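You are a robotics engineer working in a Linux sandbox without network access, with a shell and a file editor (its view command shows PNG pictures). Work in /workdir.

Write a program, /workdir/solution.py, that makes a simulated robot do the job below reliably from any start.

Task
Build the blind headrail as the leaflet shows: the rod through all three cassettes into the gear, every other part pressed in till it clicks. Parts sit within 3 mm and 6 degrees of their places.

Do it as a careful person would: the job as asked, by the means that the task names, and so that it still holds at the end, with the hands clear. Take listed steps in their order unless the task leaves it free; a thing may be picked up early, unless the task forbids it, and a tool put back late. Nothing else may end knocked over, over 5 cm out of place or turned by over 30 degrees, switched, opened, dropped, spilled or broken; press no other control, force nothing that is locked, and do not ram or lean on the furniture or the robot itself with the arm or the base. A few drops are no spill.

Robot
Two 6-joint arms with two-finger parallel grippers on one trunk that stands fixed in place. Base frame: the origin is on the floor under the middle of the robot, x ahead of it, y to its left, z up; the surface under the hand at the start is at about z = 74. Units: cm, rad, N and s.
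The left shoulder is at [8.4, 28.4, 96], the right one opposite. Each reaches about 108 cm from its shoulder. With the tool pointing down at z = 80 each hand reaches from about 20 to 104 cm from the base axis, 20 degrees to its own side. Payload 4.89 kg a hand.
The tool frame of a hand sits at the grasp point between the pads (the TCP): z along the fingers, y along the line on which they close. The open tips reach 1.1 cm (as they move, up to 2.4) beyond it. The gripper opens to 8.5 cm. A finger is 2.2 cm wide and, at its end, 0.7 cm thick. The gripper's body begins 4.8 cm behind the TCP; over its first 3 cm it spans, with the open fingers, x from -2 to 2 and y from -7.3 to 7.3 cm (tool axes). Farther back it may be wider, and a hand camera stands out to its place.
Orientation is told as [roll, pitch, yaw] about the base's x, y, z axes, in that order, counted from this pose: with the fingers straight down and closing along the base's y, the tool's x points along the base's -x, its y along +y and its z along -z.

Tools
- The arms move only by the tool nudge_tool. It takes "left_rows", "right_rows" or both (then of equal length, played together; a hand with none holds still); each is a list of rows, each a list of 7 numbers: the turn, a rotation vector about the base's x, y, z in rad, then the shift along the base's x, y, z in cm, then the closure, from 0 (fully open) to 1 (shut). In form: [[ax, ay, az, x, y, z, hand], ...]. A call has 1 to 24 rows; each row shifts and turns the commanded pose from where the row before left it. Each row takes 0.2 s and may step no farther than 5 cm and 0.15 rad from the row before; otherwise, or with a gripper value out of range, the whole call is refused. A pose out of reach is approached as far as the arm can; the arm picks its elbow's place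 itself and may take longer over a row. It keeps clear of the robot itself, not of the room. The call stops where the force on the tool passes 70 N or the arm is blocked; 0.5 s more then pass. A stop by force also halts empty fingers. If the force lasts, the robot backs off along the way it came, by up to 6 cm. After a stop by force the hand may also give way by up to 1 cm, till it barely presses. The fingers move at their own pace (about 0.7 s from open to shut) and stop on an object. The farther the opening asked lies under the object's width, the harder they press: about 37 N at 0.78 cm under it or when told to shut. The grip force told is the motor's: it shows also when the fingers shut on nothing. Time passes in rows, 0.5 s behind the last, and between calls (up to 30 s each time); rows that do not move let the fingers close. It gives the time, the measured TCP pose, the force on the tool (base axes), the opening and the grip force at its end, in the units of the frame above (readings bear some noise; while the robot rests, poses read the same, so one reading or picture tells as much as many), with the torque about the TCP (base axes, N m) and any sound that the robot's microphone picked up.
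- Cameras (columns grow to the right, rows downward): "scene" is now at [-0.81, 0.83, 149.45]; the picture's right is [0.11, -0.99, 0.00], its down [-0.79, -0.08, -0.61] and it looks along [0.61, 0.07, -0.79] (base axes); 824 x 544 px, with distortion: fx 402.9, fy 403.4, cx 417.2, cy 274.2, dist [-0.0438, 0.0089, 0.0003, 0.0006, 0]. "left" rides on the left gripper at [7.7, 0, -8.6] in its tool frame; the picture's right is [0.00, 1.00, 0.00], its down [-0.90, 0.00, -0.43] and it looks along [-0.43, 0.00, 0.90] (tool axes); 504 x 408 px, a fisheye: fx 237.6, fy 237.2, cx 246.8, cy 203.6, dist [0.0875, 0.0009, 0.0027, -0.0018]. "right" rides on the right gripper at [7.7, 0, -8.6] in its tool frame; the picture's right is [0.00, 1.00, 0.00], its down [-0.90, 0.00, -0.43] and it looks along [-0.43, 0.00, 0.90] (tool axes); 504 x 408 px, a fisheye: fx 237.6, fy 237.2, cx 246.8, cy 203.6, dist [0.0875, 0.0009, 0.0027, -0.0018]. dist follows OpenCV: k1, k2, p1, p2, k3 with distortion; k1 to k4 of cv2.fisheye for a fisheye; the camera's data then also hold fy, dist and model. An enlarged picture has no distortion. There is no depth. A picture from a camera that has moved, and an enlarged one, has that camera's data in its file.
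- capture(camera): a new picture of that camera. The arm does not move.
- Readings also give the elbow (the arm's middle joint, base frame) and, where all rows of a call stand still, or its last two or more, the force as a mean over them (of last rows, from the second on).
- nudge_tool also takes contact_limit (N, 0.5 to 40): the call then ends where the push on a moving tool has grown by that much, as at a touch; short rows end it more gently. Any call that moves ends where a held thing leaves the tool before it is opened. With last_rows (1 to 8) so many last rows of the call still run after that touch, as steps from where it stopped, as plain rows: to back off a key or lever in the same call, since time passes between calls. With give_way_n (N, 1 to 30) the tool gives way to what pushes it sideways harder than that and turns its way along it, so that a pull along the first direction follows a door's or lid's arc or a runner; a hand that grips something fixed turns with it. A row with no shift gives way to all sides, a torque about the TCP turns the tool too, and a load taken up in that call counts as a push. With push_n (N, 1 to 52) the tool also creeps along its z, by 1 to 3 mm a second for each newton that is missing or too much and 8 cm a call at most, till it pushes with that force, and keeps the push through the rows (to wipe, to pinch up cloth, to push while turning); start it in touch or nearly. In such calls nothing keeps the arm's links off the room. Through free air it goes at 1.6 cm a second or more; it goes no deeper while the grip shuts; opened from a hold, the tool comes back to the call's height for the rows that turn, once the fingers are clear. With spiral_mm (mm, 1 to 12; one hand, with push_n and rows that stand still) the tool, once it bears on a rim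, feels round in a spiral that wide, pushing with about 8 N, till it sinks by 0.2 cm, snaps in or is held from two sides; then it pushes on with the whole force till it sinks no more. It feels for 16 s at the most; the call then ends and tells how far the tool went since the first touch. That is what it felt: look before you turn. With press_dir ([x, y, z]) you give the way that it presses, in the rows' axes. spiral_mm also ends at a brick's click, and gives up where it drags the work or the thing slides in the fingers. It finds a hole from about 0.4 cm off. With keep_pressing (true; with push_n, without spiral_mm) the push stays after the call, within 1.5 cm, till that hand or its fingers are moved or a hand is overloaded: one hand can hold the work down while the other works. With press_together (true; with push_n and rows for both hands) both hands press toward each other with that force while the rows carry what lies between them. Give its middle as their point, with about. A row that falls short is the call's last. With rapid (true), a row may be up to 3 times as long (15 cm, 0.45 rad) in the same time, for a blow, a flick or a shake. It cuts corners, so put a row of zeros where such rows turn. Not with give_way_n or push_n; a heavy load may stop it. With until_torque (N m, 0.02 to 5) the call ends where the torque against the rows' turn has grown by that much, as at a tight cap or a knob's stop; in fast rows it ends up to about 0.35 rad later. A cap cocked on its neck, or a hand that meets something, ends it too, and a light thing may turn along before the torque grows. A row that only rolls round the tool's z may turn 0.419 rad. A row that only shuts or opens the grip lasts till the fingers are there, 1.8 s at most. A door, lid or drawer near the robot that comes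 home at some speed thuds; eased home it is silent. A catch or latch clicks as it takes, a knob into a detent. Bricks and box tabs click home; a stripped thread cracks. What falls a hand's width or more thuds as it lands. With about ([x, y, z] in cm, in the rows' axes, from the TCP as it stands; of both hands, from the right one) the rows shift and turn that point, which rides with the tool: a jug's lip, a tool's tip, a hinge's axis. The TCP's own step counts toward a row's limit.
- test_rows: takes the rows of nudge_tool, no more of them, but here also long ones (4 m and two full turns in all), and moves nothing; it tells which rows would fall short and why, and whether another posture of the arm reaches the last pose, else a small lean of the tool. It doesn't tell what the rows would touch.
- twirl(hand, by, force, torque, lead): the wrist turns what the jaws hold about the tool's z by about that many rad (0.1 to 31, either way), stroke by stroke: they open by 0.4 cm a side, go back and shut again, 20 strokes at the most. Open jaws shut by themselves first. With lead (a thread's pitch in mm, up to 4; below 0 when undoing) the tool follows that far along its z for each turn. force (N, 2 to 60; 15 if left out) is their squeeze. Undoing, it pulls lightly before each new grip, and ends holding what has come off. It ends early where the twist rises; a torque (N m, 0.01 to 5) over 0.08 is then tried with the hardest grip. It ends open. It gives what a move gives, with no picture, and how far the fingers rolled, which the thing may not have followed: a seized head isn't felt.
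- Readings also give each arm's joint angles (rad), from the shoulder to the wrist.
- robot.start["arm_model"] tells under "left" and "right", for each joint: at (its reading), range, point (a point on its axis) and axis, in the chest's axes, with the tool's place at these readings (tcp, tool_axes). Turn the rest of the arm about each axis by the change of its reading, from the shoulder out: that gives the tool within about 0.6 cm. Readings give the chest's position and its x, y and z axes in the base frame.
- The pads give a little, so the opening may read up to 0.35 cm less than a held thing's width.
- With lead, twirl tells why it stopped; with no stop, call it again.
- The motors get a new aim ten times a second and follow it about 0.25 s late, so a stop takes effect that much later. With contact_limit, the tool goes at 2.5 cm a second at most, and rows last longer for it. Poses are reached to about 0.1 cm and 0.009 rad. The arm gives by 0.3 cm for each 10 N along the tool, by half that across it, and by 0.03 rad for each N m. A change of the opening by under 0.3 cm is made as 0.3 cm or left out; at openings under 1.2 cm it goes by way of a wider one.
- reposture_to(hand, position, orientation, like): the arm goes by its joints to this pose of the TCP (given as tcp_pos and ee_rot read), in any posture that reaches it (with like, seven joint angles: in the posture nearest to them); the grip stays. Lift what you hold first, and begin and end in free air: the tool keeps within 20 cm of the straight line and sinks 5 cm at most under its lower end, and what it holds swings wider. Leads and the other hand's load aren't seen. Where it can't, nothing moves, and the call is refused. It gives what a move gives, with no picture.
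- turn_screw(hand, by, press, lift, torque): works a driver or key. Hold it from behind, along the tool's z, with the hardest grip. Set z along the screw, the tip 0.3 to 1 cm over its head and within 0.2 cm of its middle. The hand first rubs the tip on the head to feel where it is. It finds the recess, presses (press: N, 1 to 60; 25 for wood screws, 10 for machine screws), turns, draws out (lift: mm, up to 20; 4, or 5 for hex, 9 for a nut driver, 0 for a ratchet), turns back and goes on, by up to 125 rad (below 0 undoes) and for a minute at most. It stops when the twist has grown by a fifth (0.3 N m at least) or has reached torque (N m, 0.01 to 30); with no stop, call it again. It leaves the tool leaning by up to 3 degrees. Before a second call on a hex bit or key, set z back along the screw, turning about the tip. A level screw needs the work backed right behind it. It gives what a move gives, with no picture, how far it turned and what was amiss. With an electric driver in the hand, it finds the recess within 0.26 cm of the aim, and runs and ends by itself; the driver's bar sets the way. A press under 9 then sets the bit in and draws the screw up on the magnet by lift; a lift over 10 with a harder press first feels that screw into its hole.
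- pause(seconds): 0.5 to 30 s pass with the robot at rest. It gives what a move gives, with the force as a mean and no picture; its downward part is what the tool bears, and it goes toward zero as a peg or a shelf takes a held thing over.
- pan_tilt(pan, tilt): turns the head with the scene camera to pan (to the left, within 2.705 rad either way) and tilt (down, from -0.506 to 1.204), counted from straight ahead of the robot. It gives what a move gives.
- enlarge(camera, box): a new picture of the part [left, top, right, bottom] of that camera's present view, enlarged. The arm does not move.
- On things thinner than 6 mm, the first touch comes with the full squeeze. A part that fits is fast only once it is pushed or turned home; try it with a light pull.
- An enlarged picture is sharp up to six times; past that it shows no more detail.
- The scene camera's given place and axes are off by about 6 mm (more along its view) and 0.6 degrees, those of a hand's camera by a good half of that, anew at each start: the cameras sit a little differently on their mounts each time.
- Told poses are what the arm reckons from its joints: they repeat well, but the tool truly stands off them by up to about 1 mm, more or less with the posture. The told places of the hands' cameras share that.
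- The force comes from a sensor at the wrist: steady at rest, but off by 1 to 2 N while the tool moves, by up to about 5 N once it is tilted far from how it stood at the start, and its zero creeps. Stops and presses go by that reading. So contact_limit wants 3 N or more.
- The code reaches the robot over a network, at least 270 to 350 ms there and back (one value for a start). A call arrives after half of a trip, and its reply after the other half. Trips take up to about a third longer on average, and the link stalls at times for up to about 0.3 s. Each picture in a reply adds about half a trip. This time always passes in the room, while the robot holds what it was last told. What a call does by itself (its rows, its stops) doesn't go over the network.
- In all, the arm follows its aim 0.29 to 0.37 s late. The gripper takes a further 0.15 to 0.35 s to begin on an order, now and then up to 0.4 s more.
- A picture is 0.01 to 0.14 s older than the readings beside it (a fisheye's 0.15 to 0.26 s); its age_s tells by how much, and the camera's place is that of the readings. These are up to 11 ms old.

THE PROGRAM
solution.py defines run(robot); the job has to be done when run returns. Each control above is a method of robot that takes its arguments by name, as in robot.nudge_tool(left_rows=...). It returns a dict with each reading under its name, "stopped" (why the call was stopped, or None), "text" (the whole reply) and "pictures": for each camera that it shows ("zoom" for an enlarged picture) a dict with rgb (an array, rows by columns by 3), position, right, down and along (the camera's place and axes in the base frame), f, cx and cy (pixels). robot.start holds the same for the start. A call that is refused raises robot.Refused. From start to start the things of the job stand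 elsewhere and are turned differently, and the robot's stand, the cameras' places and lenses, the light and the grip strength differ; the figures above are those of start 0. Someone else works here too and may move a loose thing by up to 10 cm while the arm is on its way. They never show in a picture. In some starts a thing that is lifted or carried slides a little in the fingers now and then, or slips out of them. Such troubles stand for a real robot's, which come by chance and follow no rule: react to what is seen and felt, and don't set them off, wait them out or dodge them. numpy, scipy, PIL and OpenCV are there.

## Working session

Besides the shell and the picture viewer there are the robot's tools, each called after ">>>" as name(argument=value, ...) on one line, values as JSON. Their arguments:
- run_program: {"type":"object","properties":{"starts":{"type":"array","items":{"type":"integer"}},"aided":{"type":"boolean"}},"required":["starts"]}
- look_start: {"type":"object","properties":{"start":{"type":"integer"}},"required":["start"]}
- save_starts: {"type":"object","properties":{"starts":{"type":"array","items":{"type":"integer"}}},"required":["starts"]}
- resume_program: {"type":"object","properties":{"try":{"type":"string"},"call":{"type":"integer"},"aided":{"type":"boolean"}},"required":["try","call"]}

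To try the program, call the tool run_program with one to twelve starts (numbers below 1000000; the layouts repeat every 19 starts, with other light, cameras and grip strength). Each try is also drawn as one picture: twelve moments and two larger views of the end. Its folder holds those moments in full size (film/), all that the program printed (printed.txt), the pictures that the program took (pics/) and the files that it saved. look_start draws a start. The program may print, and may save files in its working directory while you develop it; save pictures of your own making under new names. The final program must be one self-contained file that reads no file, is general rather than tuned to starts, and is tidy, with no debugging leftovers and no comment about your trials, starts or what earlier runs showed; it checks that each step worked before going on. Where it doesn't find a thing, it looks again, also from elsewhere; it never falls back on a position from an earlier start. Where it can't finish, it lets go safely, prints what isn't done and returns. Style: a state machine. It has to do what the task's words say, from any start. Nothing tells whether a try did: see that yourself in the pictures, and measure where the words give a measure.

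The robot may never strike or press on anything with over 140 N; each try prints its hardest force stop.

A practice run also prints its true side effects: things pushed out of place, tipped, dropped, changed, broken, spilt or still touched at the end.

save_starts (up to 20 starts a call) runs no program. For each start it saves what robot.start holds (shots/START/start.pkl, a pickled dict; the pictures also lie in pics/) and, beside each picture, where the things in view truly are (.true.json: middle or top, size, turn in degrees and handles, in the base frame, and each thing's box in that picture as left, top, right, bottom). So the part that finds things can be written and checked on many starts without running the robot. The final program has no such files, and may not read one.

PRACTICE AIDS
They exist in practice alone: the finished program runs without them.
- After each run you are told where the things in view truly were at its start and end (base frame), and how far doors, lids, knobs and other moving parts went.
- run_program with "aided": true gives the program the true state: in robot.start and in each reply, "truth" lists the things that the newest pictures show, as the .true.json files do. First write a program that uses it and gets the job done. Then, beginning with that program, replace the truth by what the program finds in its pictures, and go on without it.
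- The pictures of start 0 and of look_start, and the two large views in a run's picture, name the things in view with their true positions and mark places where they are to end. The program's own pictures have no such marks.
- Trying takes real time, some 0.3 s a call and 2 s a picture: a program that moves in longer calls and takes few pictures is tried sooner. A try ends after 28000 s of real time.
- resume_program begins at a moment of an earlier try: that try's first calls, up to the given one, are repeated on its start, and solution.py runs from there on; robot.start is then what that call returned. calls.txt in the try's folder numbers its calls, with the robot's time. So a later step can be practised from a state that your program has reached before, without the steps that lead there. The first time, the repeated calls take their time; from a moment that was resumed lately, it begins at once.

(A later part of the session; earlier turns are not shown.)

```bash
cd /workdir && ls -la src exp && cat build.sh && cat src/a_geom.py src/b_shape.py
```

```text
exp:
total 24
drwxr-xr-x 2 agent agent 4096 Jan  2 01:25 .
drwxr-xr-x 9 agent agent 4096 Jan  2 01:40 ..
-rw-r--r-- 1 agent agent 3702 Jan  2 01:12 base0.py
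-rw-r--r-- 1 agent agent 3011 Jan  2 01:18 e1.py
-rw-r--r-- 1 agent agent 1425 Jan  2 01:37 e2.py
-rw-r--r-- 1 agent agent 1663 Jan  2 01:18 logger.py

src:
total 68
drwxr-xr-x 2 agent agent  4096 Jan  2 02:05 .
drwxr-xr-x 9 agent agent  4096 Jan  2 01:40 ..
-rw-r--r-- 1 agent agent  2739 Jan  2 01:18 a_geom.py
-rw-r--r-- 1 agent agent  3443 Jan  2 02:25 b_shape.py
-rw-r--r-- 1 agent agent 12307 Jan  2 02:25 c_view.py
-rw-r--r-- 1 agent agent  5860 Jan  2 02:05 d_models.py
-rw-r--r-- 1 agent agent  6151 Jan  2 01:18 e_hand.py
-rw-r--r-- 1 agent agent  7552 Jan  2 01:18 f_arm.py
-rw-r--r-- 1 agent agent 11087 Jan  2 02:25 g_find.py
#!/bin/bash
# build.sh [exp file]: with an argument, a dev build with logger; without, the final file
cd /workdir
if [ -n "$1" ]; then cat src/[a-y]_*.py exp/logger.py $1 > solution.py; else cat src/[a-z]_*.py > solution.py; fi
python3 -m py_compile solution.py
import functools
import itertools
from dataclasses import dataclass, field

import cv2
import numpy as np
from scipy.optimize import least_squares
from scipy.spatial.transform import Rotation

# ----------------------------------------------------------------------------------------------
# Geometry. A pose is a 4 x 4 matrix; lengths are in cm.
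# ----------------------------------------------------------------------------------------------

X, Y, Z = np.eye(3)


def pose(R=None, p=None):
    T = np.eye(4)
    if R is not None:
        T[:3, :3] = R
    if p is not None:
        T[:3, 3] = p
    return T


def rot(axis, degrees):
    return Rotation.from_rotvec(np.asarray(axis, float) * np.radians(degrees)).as_matrix()


def rotvec(R):
    return Rotation.from_matrix(R[:3, :3]).as_rotvec()


def twist(v):
    """The pose for a shift v[:3] and a rotation vector v[3:]."""
    return pose(cv2.Rodrigues(np.array(v[3:6], float))[0], v[:3])


def inv(T):
    return pose(T[:3, :3].T, -T[:3, :3].T @ T[:3, 3])


def apply(T, points):
    return np.asarray(points, float) @ T[:3, :3].T + T[:3, 3]


def shifted(T, d):
    return pose(T[:3, :3], T[:3, 3] + d)


def unit(v):
    v = np.asarray(v, float)
    return v / np.maximum(np.linalg.norm(v, axis=-1, keepdims=True), 1e-9)


def angle(a, b):
    """The angle between two directions, in degrees."""
    return float(np.degrees(np.arccos(np.clip(unit(a) @ unit(b), -1, 1))))


def heading(v):
    return float(np.degrees(np.arctan2(v[1], v[0])))


def turn_between(A, B):
    """The angle between two orientations, in degrees."""
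    return float(np.degrees(np.linalg.norm(rotvec(A[:3, :3].T @ B[:3, :3]))))


def aligning(a, b):
    """The least rotation that takes direction a to direction b."""
    return rot(unit(np.cross(a, b)), angle(a, b))


def corners(box):
    return np.array(list(itertools.product(*zip(*box))), float)


def box_distance(points, T, box):
    """The signed distance of points from a box (low corner, high corner) at pose T."""
    low, high = np.asarray(box, float)
    q = np.abs(apply(inv(T), points) - (low + high) / 2) - (high - low) / 2
    return np.linalg.norm(np.maximum(q, 0), axis=-1) + np.minimum(q.max(-1), 0)


def hidden_by(eye, points, boxes, shrink=0.03):
    """Which points are hidden from the eye by one of the boxes (all in one frame)."""
    hidden = np.zeros(len(points), bool)
    ray = points - eye
    ray = np.where(np.abs(ray) < 1e-9, 1e-9, ray)
    for low, high in boxes:
        a = (np.add(low, shrink) - eye) / ray
        b = (np.subtract(high, shrink) - eye) / ray
        enter, leave = np.minimum(a, b).max(1), np.maximum(a, b).min(1)
        hidden |= (enter < leave) & (enter < 1) & (leave > 0)
    return hidden


# ----------------------------------------------------------------------------------------------
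# Shapes: solid boxes, and points along the edges and marks that a camera can see.
# ----------------------------------------------------------------------------------------------

class Shape:
    """Each edge point has a tangent, the normals of its two faces and a rounding radius."""

    def __init__(self, spacing=0.2):
        self.spacing = spacing
        self.solid, self.boxes = [], []
        self.samples = np.zeros((0, 13))

    def add(self, points, tangents, face_a, face_b, radius=0.0):
        n = len(points)
        columns = [np.broadcast_to(c, (n, 3)) for c in (points, tangents, face_a, face_b)]
        self.samples = np.vstack([self.samples, np.hstack(columns + [np.full((n, 1), radius)])])

    def line(self, a, b, face_a, face_b=None, radius=0.0):
        a, b = np.array(a, float), np.array(b, float)
        n = max(1, round(np.linalg.norm(b - a) / self.spacing))
        points = a + (np.arange(n)[:, None] + 0.5) / n * (b - a)
        self.add(points, unit(b - a), face_a, face_a if face_b is None else face_b, radius)

    def box(self, low, high, radius=0.0, edges=True):
        self.solid.append((low, high))
        self.boxes.append((np.add(low, radius), np.subtract(high, radius)))
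        span = np.array(self.boxes[-1])
        for along in range(3 if edges else 0):
            j, k = (along + 1) % 3, (along + 2) % 3
            for side_j, side_k in itertools.product((0, 1), repeat=2):
                a, b = span.copy()
                a[j] = b[j] = span[side_j, j]
                a[k] = b[k] = span[side_k, k]
                self.line(a, b, np.eye(3)[j] * (2 * side_j - 1), np.eye(3)[k] * (2 * side_k - 1),
                          radius)

    def circle(self, centre, normal, radius, count):
        u = np.roll(normal, 1)
        v = np.cross(normal, u)
        t = np.linspace(0, 2 * np.pi, count, False)[:, None]
        self.add(centre + radius * (np.cos(t) * u + np.sin(t) * v),
                 np.cos(t) * v - np.sin(t) * u, normal, normal)

    def rectangle(self, centre, normal, half_u, half_v):
        ring = [np.add(centre, a * np.array(half_u) + b * np.array(half_v))
                for a, b in ((1, 1), (1, -1), (-1, -1), (-1, 1))]
        for a, b in zip(ring, ring[1:] + ring[:1]):
            self.line(a, b, normal)

    def joined(self, other, offset):
        """This shape with another one fixed to it."""
        shape = Shape(self.spacing)
        shape.samples = np.vstack([self.samples, other.samples + np.pad(offset, (0, 10))])
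        shape.boxes = self.boxes + [np.add(box, offset) for box in other.boxes]
        return shape

    def seen_from(self, eye):
        """The edge points and tangents that show from a point in the shape's frame."""
        points, tangents, face_a, face_b, radius = np.split(self.samples, [3, 6, 9, 12], axis=1)
        sight = unit(eye - points)
        a, b = (sight * face_a).sum(1), (sight * face_b).sum(1)
        shows = np.where(radius[:, 0] > 0, a * b < 0, np.maximum(a, b) > 0.12)
        shows &= np.abs((sight * tangents).sum(1)) < 0.97
        outward = unit(np.cross(tangents, sight))
        outward *= np.sign((outward * (face_a + face_b)).sum(1, keepdims=True))
        points = (points + radius * outward)[shows]
        free = ~hidden_by(eye, points, self.boxes)
        return points[free], tangents[shows][free]
```

```bash
cd /workdir && cat src/c_view.py src/d_models.py
```

```text
# ----------------------------------------------------------------------------------------------
# Pictures, and fitting a shape's edges to them.
# ----------------------------------------------------------------------------------------------

DIRECTIONS = 8


def camera_pose(picture):
    axes = np.column_stack([picture[k] for k in ("right", "down", "along")])
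    return pose(Rotation.from_matrix(axes).as_matrix(), picture["position"])


def sample(image, uv):
    uv = uv.astype(np.float32)
    flat = uv.reshape(-1, uv.shape[-2], 2)
    values = cv2.remap(image, flat[..., 0], flat[..., 1], cv2.INTER_LINEAR)
    return values.reshape(uv.shape[:-1] + image.shape[2:])


class View:
    """An enlarged (pinhole) picture. blinds are (pose, boxes) of things that hide others."""

    def __init__(self, picture, correction, blinds=()):
        self.rgb = np.asarray(picture["rgb"])[..., :3]
        self.told = camera_pose(picture)
        self.pose = self.told @ correction
        self.f = picture["f"]
        self.centre = np.array([picture["cx"], picture["cy"]]) - 0.5
        self.size = np.array(self.rgb.shape[1::-1])
        self.blinds = list(blinds)
        self.smooth = cv2.GaussianBlur(self.rgb.astype(np.float32), (0, 0), 1.1)
        level = np.sqrt(cv2.GaussianBlur(self.smooth.mean(2), (0, 0), 8) + 10)[..., None]
        self.gradient = [cv2.Sobel(self.smooth, cv2.CV_32F, *d) / level for d in ((1, 0), (0, 1))]
        self.noise = max(float(np.median(np.linalg.norm(self.gradient[0], axis=2))), 0.35)
        self.maps = {}

    @property
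    def eye(self):
        return self.pose[:3, 3]

    def project(self, points, camera=None):
        q = apply(inv(self.pose if camera is None else camera), points)
        return self.centre + self.f * q[..., :2] / np.maximum(q[..., 2:], 1e-3)

    def rays(self, uv):
        xy = (np.asarray(uv, float) - self.centre) / self.f
        return np.concatenate([xy, np.ones_like(xy[..., :1])], -1) @ self.pose[:3, :3].T

    def on_plane(self, uv, z):
        rays = self.rays(uv)
        return self.eye + rays * ((z - self.eye[2]) / rays[..., 2:])

    def scale(self, point):
        """Pixels per cm at a point."""
        return self.f / max((point - self.eye) @ self.pose[:3, 2], 1.0)

    def shows(self, points, border=3):
        uv = self.project(points)
        free = ((uv > border) & (uv < self.size - 1 - border)).all(-1)
        for T, boxes in self.blinds:
            free &= ~hidden_by(apply(inv(T), self.eye), apply(inv(T), points), boxes, 0.0)
        return free

    def edges(self, shape, T, border=3):
        """The visible edge points of a shape: own coordinates, pixels and normals in the picture."""
        points, tangents = shape.seen_from(apply(inv(T), self.eye))
        free = self.shows(apply(T, points), border)
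        points, tangents = points[free], tangents[free]
        uv = self.project(apply(T, points))
        along = unit(self.project(apply(T, points + 0.02 * tangents)) - uv)
        return points, uv, along[:, ::-1] * (1, -1)

    def contrast(self, uv, normals, offsets):
        """How strong an edge of the right direction is, in units of the noise, beside each point."""
        along = normals[:, ::-1] * (1, -1)
        line = uv[:, None] + offsets[None, :, None] * normals[:, None]
        gx, gy = (sum(sample(g, line + step * along[:, None]) for step in (-2.5, 0, 2.5))
                  for g in self.gradient)
        right, wrong = (np.linalg.norm(gx * d[:, None, :1] + gy * d[:, None, 1:], axis=2)
                        for d in (normals, along))
        return np.maximum(right - 1.5 * np.maximum(wrong - 3 * self.noise, 0), 0) / (3 * self.noise)

    def edge_maps(self, shrink):
        """For each of the edge directions, a smaller picture of where such an edge is near."""
        if shrink not in self.maps:
            small = cv2.GaussianBlur(self.rgb.astype(np.float32), (0, 0), 0.8 * shrink)
            small = np.sqrt(cv2.resize(small, None, fx=1 / shrink, fy=1 / shrink) + 10)
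            gx, gy = (cv2.Sobel(small, cv2.CV_32F, *d) for d in ((1, 0), (0, 1)))
            across = [np.linalg.norm(float(np.cos(a)) * gx + float(np.sin(a)) * gy, axis=2)
                      for a in np.arange(DIRECTIONS) * np.pi / DIRECTIONS]
            noise = max(float(np.median(across[0])), 0.1)
            disc = cv2.getStructuringElement(cv2.MORPH_ELLIPSE, (3, 3))
            maps = []
            for k, c in enumerate(across):
                pure = (c ** 2 / (c ** 2 + across[k - DIRECTIONS // 2] ** 2 + 1e-9)) ** 4
                sharp = np.maximum(c - 0.8 * cv2.GaussianBlur(c, (0, 0), 3), 0) / noise
                maps.append(cv2.GaussianBlur(cv2.dilate(evidence(sharp) * pure, disc), (0, 0), 0.8))
            self.maps[shrink] = np.pad(maps, ((0, 0), (0, 1), (0, 1)), constant_values=0.2)
        return self.maps[shrink]

    def colours(self):
        """Pictures of how strongly each point has a colour, against the picture's usual tint."""
        logs = np.log(self.smooth + 8)
        logs -= np.median((logs - logs.mean(2, keepdims=True))[::4, ::4], axis=(0, 1))
        r, g, b = np.moveaxis(logs, 2, 0)
        yellow = 2 * g - r - b
        return {"blue": np.minimum(b - r - 0.1, 1.5 * (b - g)),
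                "red": r - np.maximum(g, b) - np.maximum(g - b, 0),
                "brass": np.minimum(yellow - cv2.blur(yellow, (31, 31)) + 0.2, g - b - 0.05)}


@dataclass
class Matches:
    """Edge points of a shape, and the lines on which a view shows them."""
    view: View
    points: np.ndarray
    uv: np.ndarray
    normals: np.ndarray
    weights: np.ndarray

    def misses(self, T, camera=None):
        return ((self.view.project(apply(T, self.points), camera) - self.uv) * self.normals).sum(1)


def evidence(contrast):
    """From 0 for noise to 1 for a clear edge."""
    return contrast ** 2 / (contrast ** 2 + 9.0)


def match(view, shape, T, reach):
    """Finds for each edge point the best edge within reach (cm)."""
    points, uv, normals = view.edges(shape, T)
    if len(points) < 4:
        return None
    half = int(np.clip(reach * view.scale(apply(T, points.mean(0))), 2, 30)) + 1
    offsets = np.arange(-half, half + 1.0)
    contrast = view.contrast(uv, normals, offsets)
    inner = contrast[:, 1:-1]
    peaks = (inner >= contrast[:, :-2]) & (inner > contrast[:, 2:])
    merit = peaks * evidence(inner) * inner ** 0.2 * np.exp(-0.9 * (offsets[1:-1] / half) ** 2)
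    rows, best = np.arange(len(uv)), merit.argmax(1)
    a, b, c = (contrast[rows, best + k] for k in range(3))
    found = offsets[best + 1] + np.clip((a - c) / np.minimum(2 * (a - 2 * b + c), -1e-6), -0.5, 0.5)
    return Matches(view, points, uv + found[:, None] * normals, normals,
                   evidence(b) * peaks[rows, best])


def refine(views, shape, T, spread, reaches=(0.4, 0.25, 0.15, 0.08), frame=None):
    """Fits a pose. spread: how far it may go along (cm) and about (rad) the axes of frame."""
    axes = np.eye(3) if frame is None else frame[:3, :3]
    spread = np.asarray(spread, float)

    def moved(v):
        v = v * spread
        return pose(cv2.Rodrigues(axes @ v[3:])[0] @ T[:3, :3], T[:3, 3] + axes @ v[:3])

    v = np.zeros(6)
    for reach in reaches:
        found = [m for m in (match(view, shape, moved(v), reach) for view in views) if m]
        if not found:
            break
        soft = np.concatenate([np.full(len(m.uv), max(0.7, reach * m.view.scale(T[:3, 3]) / 4))
                               for m in found])
        weights = np.concatenate([m.weights for m in found]) / soft ** 2 / 4

        def misses(v):
            at = moved(v)
            return np.concatenate([m.misses(at) for m in found])

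        now = misses(v)
        slope = np.column_stack([(misses(v + 1e-2 * e) - now) / 1e-2 for e in np.eye(6)])
        step = np.zeros(6)
        for _ in range(4):
            w = weights / (1 + ((now + slope @ step) / soft) ** 2) ** 2
            step = -np.linalg.solve((slope.T * w) @ slope + np.eye(6), (slope.T * w) @ now + v)
        v = v + step
    return moved(v)


def edge_evidence(views, shape, T):
    """For each visible edge point of the shape, how clearly the views show an edge there."""
    values = [np.zeros(0)]
    for view in views:
        points, uv, normals = view.edges(shape, T)
        if len(uv) >= 4:
            step = max(1.0, 0.03 * view.scale(apply(T, points.mean(0))))
            contrast = view.contrast(uv, normals, step * np.array([-1.0, 0, 1, -2, 2, -4, 4]))
            on, near, beside = contrast[:, :3].max(1), contrast[:, 3:5].max(1), contrast[:, 5:].min(1)
            values.append(evidence(np.maximum(on - beside, 0)) * (on >= 0.7 * near))
    return np.concatenate(values)


def support(views, shape, T):
    """The share of the shape's visible edge points that lie on an edge in the views."""
    values = edge_evidence(views, shape, T)
    return float(values.sum() / (len(values) + 10))


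def merit(views, shape, T):
    """How much of the views a pose explains, less what it claims in vain."""
    return float((edge_evidence(views, shape, T) - 0.4).sum())


def grid(centre, half, step):
    """Level points round a centre, up to half (one value, or one for x and one for y) away."""
    xs, ys = (np.arange(-round(h / step), round(h / step) + 1) * step for h in np.broadcast_to(half, 2))
    return np.array([(x, y, 0) for x in xs for y in ys]) + centre


def search(view, shape, seeds, shifts, step):
    """Tries each seed pose at each shift (step cm apart). Gives (score, pose) a seed, best first."""
    scale = view.scale(view.on_plane(view.size / 2, seeds[0][2, 3]))
    shrink = int(np.clip(round(scale * step / 2.2), 1, 8))
    maps = view.edge_maps(shrink)
    limit = np.array(maps.shape[:0:-1]) - 1
    to_camera = inv(view.pose)
    moves = (shifts @ to_camera[:3, :3].T).astype(np.float32)
    beyond = np.abs(shifts).max() * scale
    found = []
    for T in seeds:
        points, _, normals = view.edges(shape, T, -beyond)
        every = len(points) // 100 + 1
        points, normals = points[::every], normals[::every]
        bins = np.rint(np.arctan2(normals[:, 1], normals[:, 0]) * DIRECTIONS / np.pi).astype(int)
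        q = apply(to_camera @ T, points).astype(np.float32)
        gain = np.float32(view.f / shrink) / np.maximum(moves[:, 2:] + q[:, 2], 1)
        u, v = (np.clip((moves[:, k:k + 1] + q[:, k]) * gain + np.float32((view.centre[k] + 0.5) / shrink + 1),
                        0, limit[k] + 1).astype(np.int32) - 1 for k in (0, 1))
        scores = maps[bins % DIRECTIONS, v, u].sum(1) / (len(points) + 5)
        found.append((float(scores.max()), shifted(T, shifts[scores.argmax()])))
    return sorted(found, key=lambda item: -item[0])


def adjust(views, things, spread, reaches):
    """Fits a camera's error together with the poses of things: (shape, pose, spread) each.

    Gives the camera's correction and the poses; the views are corrected too."""
    first = inv(views[0].told) @ views[0].pose
    scale = np.concatenate([spread] + [s for _, _, s in things])

    def unpack(v):
        steps = [twist(step) for step in (v * scale).reshape(-1, 6)]
        return first @ steps[0], [T @ step for (_, T, _), step in zip(things, steps[1:])]

    v = np.zeros(len(scale))
    for reach, slack in reaches:
        correction, poses = unpack(v)
        found = []
        for view, (k, (shape, _, _)) in itertools.product(views, enumerate(things)):
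            view.pose, T = view.told @ correction, poses[k]
            if slack:
                shifts = grid(np.zeros(3), slack, reach)
                T = refine([view], shape, search(view, shape, [T], shifts, reach)[0][1],
                           [0.3, 0.3, 0.3, 0.01, 0.01, 0.01], (reach, reach))
            found += [(k, m) for m in [match(view, shape, T, reach)] if m]

        def misses(v):
            correction, poses = unpack(v)
            return np.concatenate([m.misses(poses[k], m.view.told @ correction) * np.sqrt(m.weights)
                                   for k, m in found] + [v, v])

        v = least_squares(misses, v, loss="soft_l1", max_nfev=30).x
    correction, poses = unpack(v)
    for view in views:
        view.pose = view.told @ correction
    return correction, poses


# ----------------------------------------------------------------------------------------------
# The things of the job. The channel's frame: origin under its middle, x from the gear's end to
# the plug's end, z up. A part's frame: origin in its middle, axes as when it is mounted.
# ----------------------------------------------------------------------------------------------

TABLE_HEIGHT, BOARD_THICKNESS = 74.0, 0.9
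BOARD_HALF = np.array([43.0, 16.0])
ROD_RESTS = [((x - 0.5, -11.7, 0), (x + 0.5, -7.3, 1.2)) for x in (-15.0, 9.0)]
CHANNEL_HALF_LENGTH, CHANNEL_HALF_WIDTH = 18.0, 1.695
WALL_THICKNESS, WALL_TOP, FLOOR_TOP = 0.228, 3.15, 0.25
CASSETTE_SEATS, CLIP_SEATS, END_SEAT = (-11.2, 0.0, 11.2), (-5.6, 5.6), 16.9
ROD_HALF_LENGTH, ROD_HALF_WIDTH, ROD_HEIGHT = 16.6, 0.25, 1.95
LEAFLET_SIZE, LEAFLET_LEAN = (42.0, 29.7), 27.0
PLUG_CHAMFER = 0.13


def board_shape():
    """The frame of the board: origin on top of its middle, x along it."""
    shape = Shape(0.6)
    for rim in (0.0, 0.8):
        shape.rectangle((0, 0, 0), Z, (BOARD_HALF[0] - rim) * X, (BOARD_HALF[1] - rim) * Y)
    return shape


def leaflet_shape():
    """The frame of the leaflet: origin on the table under its lower edge, x to its back."""
    shape = Shape(1.0)
    lean = rot(Y, LEAFLET_LEAN)
    up = lean @ Z * LEAFLET_SIZE[1] / 2
    shape.rectangle(up, lean @ -X, LEAFLET_SIZE[0] / 2 * Y, up)
    return shape


def channel_shape():
    shape = Shape(0.2)
    end, outer = CHANNEL_HALF_LENGTH, CHANNEL_HALF_WIDTH
    inner = outer - WALL_THICKNESS
    shape.box((-end, -outer, 0), (end, outer, FLOOR_TOP), edges=False)
    for side in (-1, 1):
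        low, high = sorted((side * inner, side * outer))
        shape.box((-end, low, 0), (end, high, WALL_TOP), edges=False)
        for y in (low, high):
            for a, b in ((-end, -7.2), (-4.0, 4.0), (7.2, end)):
                shape.line((a, y, WALL_TOP), (b, y, WALL_TOP), Z)
            for x in (-end, end):
                shape.line((x, y, 0.5), (x, y, WALL_TOP - 0.2), np.sign(x) * X)
        for x in (-end, end):
            shape.add([(x, y, WALL_TOP) for y in np.linspace(low, high, 5)[1:-1]], Y, Z, Z)
        for seat, way, face in itertools.product(CLIP_SEATS, (-1, 1), (-1, 1)):
            at = (seat + way, (low + high) / 2 + face * WALL_THICKNESS / 2)
            shape.add([(*at, WALL_TOP - down) for down in (0.12, 0.24, 0.36)], Z, face * Y, face * Y)
        shape.line((side * end, -1.2, FLOOR_TOP), (side * end, 1.2, FLOOR_TOP), Z)
        shape.line((side * end, -1.5, 0), (side * end, 1.5, 0), side * X)
    for x in CASSETTE_SEATS:
        shape.circle((x, 0, FLOOR_TOP), Z, 0.39, 24)
    return shape


def rod_shape():
    shape = Shape(0.3)
    half = np.array([ROD_HALF_LENGTH, ROD_HALF_WIDTH, ROD_HALF_WIDTH])
    shape.box(-half, half)
    for end in (-1, 1):
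        ends = Shape(0.06)
        ends.rectangle(end * half * X, end * X, half * Y, half * Z)
        ends.samples[:, 9:12] = np.round(ends.samples[:, :3] / half * (0, 0.55, 0.55))
        shape.samples = np.vstack([shape.samples, ends.samples])
    return shape


def gear_shape():
    shape = Shape()
    shape.box((-0.25, -1.4, -2.3), (1.75, 1.4, 2.3))
    shape.box((-1.72, -1.68, -2.28), (-0.36, 1.68, 2.28), radius=0.3)
    shape.circle((-1.78, 0, -0.6), -X, 1.1, 36)
    shape.rectangle((1.75, 0, -0.6), X, 0.5 * Y, 0.5 * Z)
    return shape


def cassette_shape():
    shape = Shape()
    shape.box((-2.6, -1.4, -2.1), (2.6, 1.4, 2.1))
    shape.rectangle((0, 0, 2.1), Z, 1.85 * X, 1.04 * Y)
    for end in (-1, 1):
        shape.rectangle((2.6 * end, 0, -0.4), end * X, 0.47 * Y, 0.47 * Z)
    return shape


def plug_shape():
    shape = Shape(0.15)
    shape.box((-0.89, -1.39, -2.19), (0.89, 1.39, 2.19))
    return shape


def clip_shape():
    shape = Shape(0.15)
    shape.box((-1, -1.975, 0.6), (1, 1.975, 0.8), edges=False)
    shape.rectangle((0, 0, 0.8), Z, X, 1.975 * Y)
    for side in (-1, 1):
        low, high = sorted((side * 1.77, side * 1.975))
        shape.box((-1, low, -0.8), (1, high, 0.6), edges=False)
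        shape.circle((0, 0.82 * side, 0.8), Z, 0.24, 12)
        shape.line((-1, 1.975 * side, -0.8), (1, 1.975 * side, -0.8), side * Y, -Z)
        shape.line((side, -1.7, 0.6), (side, 1.7, 0.6), side * X, -Z)
        for end in (-1, 1):
            shape.line((end, 1.975 * side, -0.8), (end, 1.975 * side, 0.8), side * Y, end * X)
            shape.line((end, 1.77 * side, -0.3), (end, 1.77 * side, 0.6), -side * Y, end * X)
    return shape


@dataclass(eq=False)
class Kind:
    """A kind of part. ups: which way is up, in its own axes, where it lies on a level top."""
    name: str
    shape: Shape
    half: np.ndarray
    colour: str
    ups: tuple
    seats: tuple
    seat_height: float
    two_way: bool = True
    grip_shift: float = 0.0

    @property
    def box(self):
        return -self.half, self.half

    def drop(self, R):
        """How far its lowest point is under its middle, when it is turned by R."""
        return -min((corners(box) @ R[2]).min() for box in self.shape.solid)

    def twins(self, T):
        """The poses that can't be told from T."""
        return [T, T @ pose(rot(Z, 180))] if self.two_way else [T]


GEAR = Kind("gear", gear_shape(), np.array([1.77, 1.68, 2.3]), "dark",
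            (rot(Z, 7.6) @ Y, rot(Z, -7.6) @ -Y, Z, -Z, X, -X), (-17.75,), 2.55, False, 1.0)
CASSETTE = Kind("cassette", cassette_shape(), np.array([2.6, 1.4, 2.1]), "blue",
                (Y, Z, -Z, X), CASSETTE_SEATS, 2.35)
PLUG = Kind("plug", plug_shape(), np.array([0.9, 1.4, 2.2]), "red", (X, Y, Z), (END_SEAT,), 2.45)
CLIP = Kind("clip", clip_shape(), np.array([1.0, 1.975, 0.8]), "grey", (Z, -Z, X, Y), CLIP_SEATS, 2.55)
KINDS = (GEAR, CASSETTE, PLUG, CLIP)
BOARD, LEAFLET, CHANNEL, ROD = board_shape(), leaflet_shape(), channel_shape(), rod_shape()
```

```bash
cd /workdir && cat src/e_hand.py src/f_arm.py
```

```text
# ----------------------------------------------------------------------------------------------
# The hand and the arm: what room they take and which poses they reach.
# ----------------------------------------------------------------------------------------------

DOWN = np.diag([-1.0, 1.0, -1.0])
FULL_OPENING = 8.5
PAD_HALF_WIDTH, PAD_THICKNESS, PAD_LENGTH = 1.1, 0.66, 3.75


def tip_reach(opening):
    """How far the fingertips stand beyond the TCP."""
    return float(np.sqrt(5.715 ** 2 - (opening / 2 - 0.6) ** 2) - 3.28)


def finger_boxes(opening):
    """Pads, their backings and the links, as boxes in the tool frame."""
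    tip, y = tip_reach(opening), opening / 2
    one_side = [((-PAD_HALF_WIDTH, y, tip - PAD_LENGTH), (PAD_HALF_WIDTH, y + PAD_THICKNESS, tip)),
                ((-0.8, y + 0.5, tip - 4.2), (0.8, y + 1.3, tip - 0.65)),
                ((-1.8, y, tip - 6.0), (1.8, y + 3.0, tip - 3.9))]
    return one_side + [((a[0], -b[1], a[2]), (b[0], -a[1], b[2])) for a, b in one_side]


def hand_blind(opening):
    """Boxes in the tool frame that cover what the hand hides from its own camera."""
    boxes = finger_boxes(opening) + [((-2.1, -7.5, -9.0), (2.1, 7.5, -4.5))]
    return [(np.subtract(low, 0.12), np.add(high, 0.12)) for low, high in boxes]


def spheres_in(box, spacing, radius):
    axes = [np.linspace(a, b, int(np.ceil((b - a) / spacing)) + 1) for a, b in zip(*box)]
    points = np.array(list(itertools.product(*axes)))
    return np.column_stack([points, np.full(len(points), radius)])


@functools.lru_cache(maxsize=None)
def hand_spheres(opening):
    """Spheres (x, y, z, r) in the tool frame that cover the hand, with room to spare."""
    parts = [spheres_in(box, (0.7, 0.8, 1.5)[k % 3], (0.0, 0.05, 0.5)[k % 3])
             for k, box in enumerate(finger_boxes(opening))]
    parts += [spheres_in(((-0.6, -5.9, -7.5), (0.6, 5.9, -6.2)), 1.5, 2.0),
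              spheres_in(((0, 0, -14.0), (0, 0, -10.5)), 1.5, 4.8),
              spheres_in(((-4.6, -0.8, -11.4), (-4.6, 0.8, -9.1)), 1.2, 1.9),
              spheres_in(((5.0, 0, -11.5), (6.5, 0, -11.5)), 1.5, 1.8),
              np.array([[8.2, 0, -10.0, 2.9]])]
    return np.vstack(parts)


def placed(T, spheres):
    return np.column_stack([apply(T, spheres[:, :3]), spheres[:, 3]])


@dataclass
class Obstacle:
    pose: np.ndarray
    box: tuple
    margin: float = 0.0


def clearance(spheres, obstacles, enough=3.0):
    """The least gap between spheres and obstacles, up to enough."""
    middle = spheres[:, :3].mean(0)
    extent = (np.linalg.norm(spheres[:, :3] - middle, axis=1) + spheres[:, 3]).max()
    gap = enough
    for o in obstacles:
        if box_distance(middle, o.pose, o.box) - extent - o.margin < gap:
            gaps = box_distance(spheres[:, :3], o.pose, o.box) - spheres[:, 3]
            gap = min(gap, gaps.min() - o.margin)
    return gap


def tool_rotation(yaw, lean=0.0):
    """Fingers down, turned by yaw; lean (degrees) tips the hand toward its camera's side."""
    return rot(Z, yaw) @ rot(Y, -lean) @ DOWN


def between(A, B, long_way=False, shift=2.0, turn=0.1):
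    """Poses from A (left out) to B: the lean and the turn about the vertical change evenly."""
    leans, yaws = [], []
    for T in (A, B):
        lean = aligning(-Z, T[:3, 2])
        leans.append(rotvec(lean))
        yaws.append(heading(-(lean.T @ T[:3, 0])))
    spin = (yaws[1] - yaws[0] + 180) % 360 - 180
    if long_way:
        spin -= np.copysign(360, spin)
    amount = np.hypot(np.radians(spin), np.linalg.norm(leans[1] - leans[0]))
    n = int(max(np.linalg.norm(B[:3, 3] - A[:3, 3]) / shift, amount / turn)) + 1
    return [pose(cv2.Rodrigues(leans[0] + t * (leans[1] - leans[0]))[0]
                 @ tool_rotation(yaws[0] + t * spin), A[:3, 3] + t * (B[:3, 3] - A[:3, 3]))
            for t in np.arange(1, n + 1) / n]


class Linkage:
    """Closed-form kinematics of an arm in the posture (elbow up) that it starts in."""

    def __init__(self, model, chest):
        point, axis = np.array(model["point"]) + chest, np.array(model["axis"])
        tcp, side = np.array(model["tcp"]) + chest, axis[1]
        self.base = np.array([*point[0, :2], point[1, 2]])
        wrist = point[5] + axis[5] * ((point[6] - point[5]) @ axis[5])
        self.offset = (wrist - self.base) @ side
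        self.upper, self.fore = (np.linalg.norm(np.cross(point[j] - point[i], side))
                                 for i, j in ((1, 3), (3, 4)))
        self.link = np.linalg.norm(wrist - point[5])
        self.tool = np.linalg.norm(tcp - wrist)
        self.roll_limit = np.degrees(min(np.abs(model["range"][6]))) - 3

    def posture(self, T):
        """The wrist's roll (degrees) and spheres round forearm and wrist; None if out of reach."""
        z = T[:3, 2]
        wrist = T[:3, 3] - self.tool * z
        flat = (wrist - self.base)[:2]
        if np.linalg.norm(flat) < 24:
            return None
        pan = heading(flat) - np.degrees(np.arcsin(self.offset / np.linalg.norm(flat)))
        out, side = rot(Z, pan)[:, :2].T
        link = unit(np.cross(z, side))
        knuckle = wrist - self.link * link
        u, v = (knuckle - self.base) @ out, knuckle[2] - self.base[2]
        span = np.hypot(u, v)
        roll = np.degrees(np.arctan2(np.cross(-link, T[:3, 0]) @ z, -link @ T[:3, 0]))
        if (not 23 < span < self.upper + self.fore - 1.5 or abs(z @ side) > 0.93
                or abs(roll) > self.roll_limit or link @ out < 0.3):
            return None
        rise = np.arctan2(v, u) + np.arccos((self.upper ** 2 + span ** 2 - self.fore ** 2)
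                                            / (2 * self.upper * span))
        elbow = self.base + self.upper * (np.cos(rise) * out + np.sin(rise) * Z)
        forearm_end = knuckle - self.offset * side
        inward = np.sign(self.offset) * side
        bones = [(elbow, forearm_end, 9), (forearm_end - 2 * inward, knuckle, 5),
                 (knuckle - 2 * link, wrist, 4), (wrist - 3 * z, wrist + 7 * z, 4)]
        points = np.vstack([np.linspace(a, b, n) for a, b, n in bones])
        return roll, np.column_stack([points, np.full(len(points), 5.8)])


class Trouble(Exception):
    """A step didn't go as planned."""


class Arm:
    """One arm with its hand and camera."""

    def __init__(self, robot, name):
        self.robot, self.name = robot, name
        start = robot.start
        self.linkage = Linkage(start["arm_model"][name], np.array(start["chest position"]))
        self.read(start)
        self.aim = self.pose
        self.asked_opening = self.opening
        self.lens = start["pictures"][name]
        self.mount = inv(self.pose) @ camera_pose(self.lens)
        self.correction = np.eye(4)
        self.load = np.zeros((0, 4))
        self.clicks = 0

    def read(self, reply):
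        R = Rotation.from_euler("xyz", reply[self.name + "_ee_rot"]).as_matrix() @ DOWN
        self.pose = pose(R, reply[self.name + "_tcp_pos"])
        self.opening = reply[self.name + "_grip_width"]
        self.force = np.array(reply[self.name + "_wrist_force"])

    def rows(self, poses):
        closure = float(np.clip(1 - self.asked_opening / FULL_OPENING, 0, 1))
        return [[*map(float, rotvec(B @ inv(A))), *map(float, B[:3, 3] - A[:3, 3]), closure]
                for A, B in zip([self.aim] + poses, poses)]

    def follow(self, poses, **options):
        """Goes through the poses, one a row. Returns why it stopped early, or None."""
        for first in range(0, len(poses), 24):
            chunk = poses[first:first + 24]
            reply = self.robot.nudge_tool(**{self.name + "_rows": self.rows(chunk)}, **options)
            self.read(reply)
            self.clicks += "click" in reply["text"].lower()
            lag = self.pose[:3, 3] - chunk[-1][:3, 3]
            astray = np.linalg.norm(lag) > 1.6 or turn_between(self.pose, chunk[-1]) > 6
            if reply["stopped"] or astray or "push_n" in options or "give_way_n" in options:
                self.aim = self.pose
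                if reply["stopped"] or astray:
                    return reply["stopped"] or "fell short"
            else:
                self.aim = chunk[-1]
        return None

    def move(self, goal, step=1.5, **options):
        """Goes straight to a pose, by step cm a row."""
        poses = between(self.aim, goal, shift=step, turn=min(0.1, 0.1 * step))
        return self.follow(poses + [goal], **options)

    def go(self, goal, step=1.5):
        """Like move, through what should be free air."""
        stopped = self.move(goal, step)
        if stopped:
            raise Trouble(f"the {self.name} hand was stopped: {stopped}")

    def settle(self, goal, tolerance=0.05, direction=None, tries=3):
        """Works off what is left of the way to a pose (or of its part along one direction)."""
        for _ in range(tries):
            miss = goal[:3, 3] - self.pose[:3, 3]
            along = np.linalg.norm(miss) if direction is None else abs(miss @ direction)
            if along < tolerance and np.linalg.norm(miss) < 0.12:
                break
            aim = shifted(self.aim, 0.7 * miss)
            if turn_between(self.pose, goal) > 0.35:
                aim[:3, :3] = goal[:3, :3] @ self.pose[:3, :3].T @ aim[:3, :3]
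            self.go(aim)
        self.aim = pose(self.aim[:3, :3], (self.aim[:3, 3] + self.pose[:3, 3]) / 2)

    def set_opening(self, opening):
        self.asked_opening = opening
        self.follow([self.aim] * 3)

    def spheres(self, T, opening=None):
        opening = self.asked_opening if opening is None else opening
        if len(self.load):
            opening = self.opening
        return placed(T, np.vstack([hand_spheres(round(opening, 1)), self.load]))

    def room(self, T, obstacles, opening=None):
        """The gap that arm, hand and load leave at a pose; -inf where the arm can't get."""
        posture = self.linkage.posture(T)
        if posture is None:
            return -np.inf
        return min(clearance(posture[1], obstacles), clearance(self.spheres(T, opening), obstacles))

    def can_follow(self, poses, obstacles, gap):
        postures = [self.linkage.posture(T) for T in poses]
        if any(p is None for p in postures):
            return False
        if np.abs(np.diff([p[0] for p in postures])).max(initial=0) > 90:
            return False
        return all(self.room(T, obstacles) >= gap for T in poses)

    def accepts(self, poses):
        """Asks the robot whether it would keep clear of itself."""
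        picks = np.unique(np.linspace(0, len(poses) - 1, min(len(poses), 24)).round().astype(int))
        try:
            reply = self.robot.test_rows(**{self.name + "_rows": self.rows([poses[i] for i in picks])})
        except self.robot.Refused:
            return False
        return "would fall short" not in reply["text"]

    def route(self, goal, obstacles):
        """A clear way to the goal, as one pose a row, or None."""
        start = self.aim
        gap = min(1.5, self.room(goal, obstacles) - 0.1, self.room(start, obstacles) - 0.1)
        if not np.isfinite(gap):
            return None
        hub = self.linkage.base * (1, 0.35, 1) + (46, 0, 0)
        ways = [[]]
        for height in max(start[2, 3], goal[2, 3]) + np.array([0, 3, 7, 14]):
            a, b = (shifted(T, (height - T[2, 3]) * Z) for T in (start, goal))
            ways += [[a, b], [a, pose(goal[:3, :3], a[:3, 3]), b], [a, pose(start[:3, :3], b[:3, 3]), b],
                     [a] + [pose(T[:3, :3], [*hub[:2], height]) for T in (start, goal)] + [b]]
        for way, long_way in itertools.product(ways, (False, True)):
            stops = [start] + way + [goal]
            legs = [between(A, B, long_way and turn_between(A, B) > 1, 3.5, 0.125)
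                    for A, B in zip(stops, stops[1:]) if not np.allclose(A, B)]
            poses = [T for leg in legs for T in leg + leg[-1:]] or [goal]
            if self.can_follow([start] + poses, obstacles, gap) and self.accepts(poses):
                return poses
        return None

    def travel(self, goal, obstacles):
        """Goes to the goal by a clear way. False if there is none."""
        poses = self.route(goal, obstacles)
        if poses is None:
            return False
        stopped = self.follow(poses)
        if stopped:
            raise Trouble(f"the {self.name} hand was stopped on its way: {stopped}")
        self.aim = pose(self.aim[:3, :3], (self.aim[:3, 3] + self.pose[:3, 3]) / 2)
        return True

    def look(self, points):
        """An enlarged picture of the part of the view that holds the points."""
        camera = self.pose @ self.mount
        picture = enlarge(self.robot, self.name, self.lens, camera, points)
        view = View(picture, self.correction)
        view.tool = view.told @ inv(self.mount)
        view.blinds.append((view.tool, hand_blind(self.opening)))
        return view


def enlarge(robot, name, lens, camera, points):
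    """Enlarges the box that the points take in a camera's plain picture."""
    q = apply(inv(camera), points)
    q[:, 2] = np.maximum(q[:, 2], 1.0)
    matrix = np.array([[lens["f"], 0, lens["cx"]], [0, lens.get("fy", lens["f"]), lens["cy"]], [0, 0, 1]])
    project = cv2.fisheye.projectPoints if lens.get("model") == "fisheye" else cv2.projectPoints
    distortion = np.array(lens.get("dist", np.zeros(4)), float)
    uv = project(q[None], np.zeros(3), np.zeros(3), matrix, distortion)[0].reshape(-1, 2)
    size = np.array(np.shape(lens["rgb"])[1::-1])
    low = np.clip(uv.min(0), 0, size - 40)
    high = np.clip(uv.max(0), low + 40, size)
    return robot.enlarge(camera=name, box=[int(v) for v in (*low, *high)])["pictures"]["zoom"]
```

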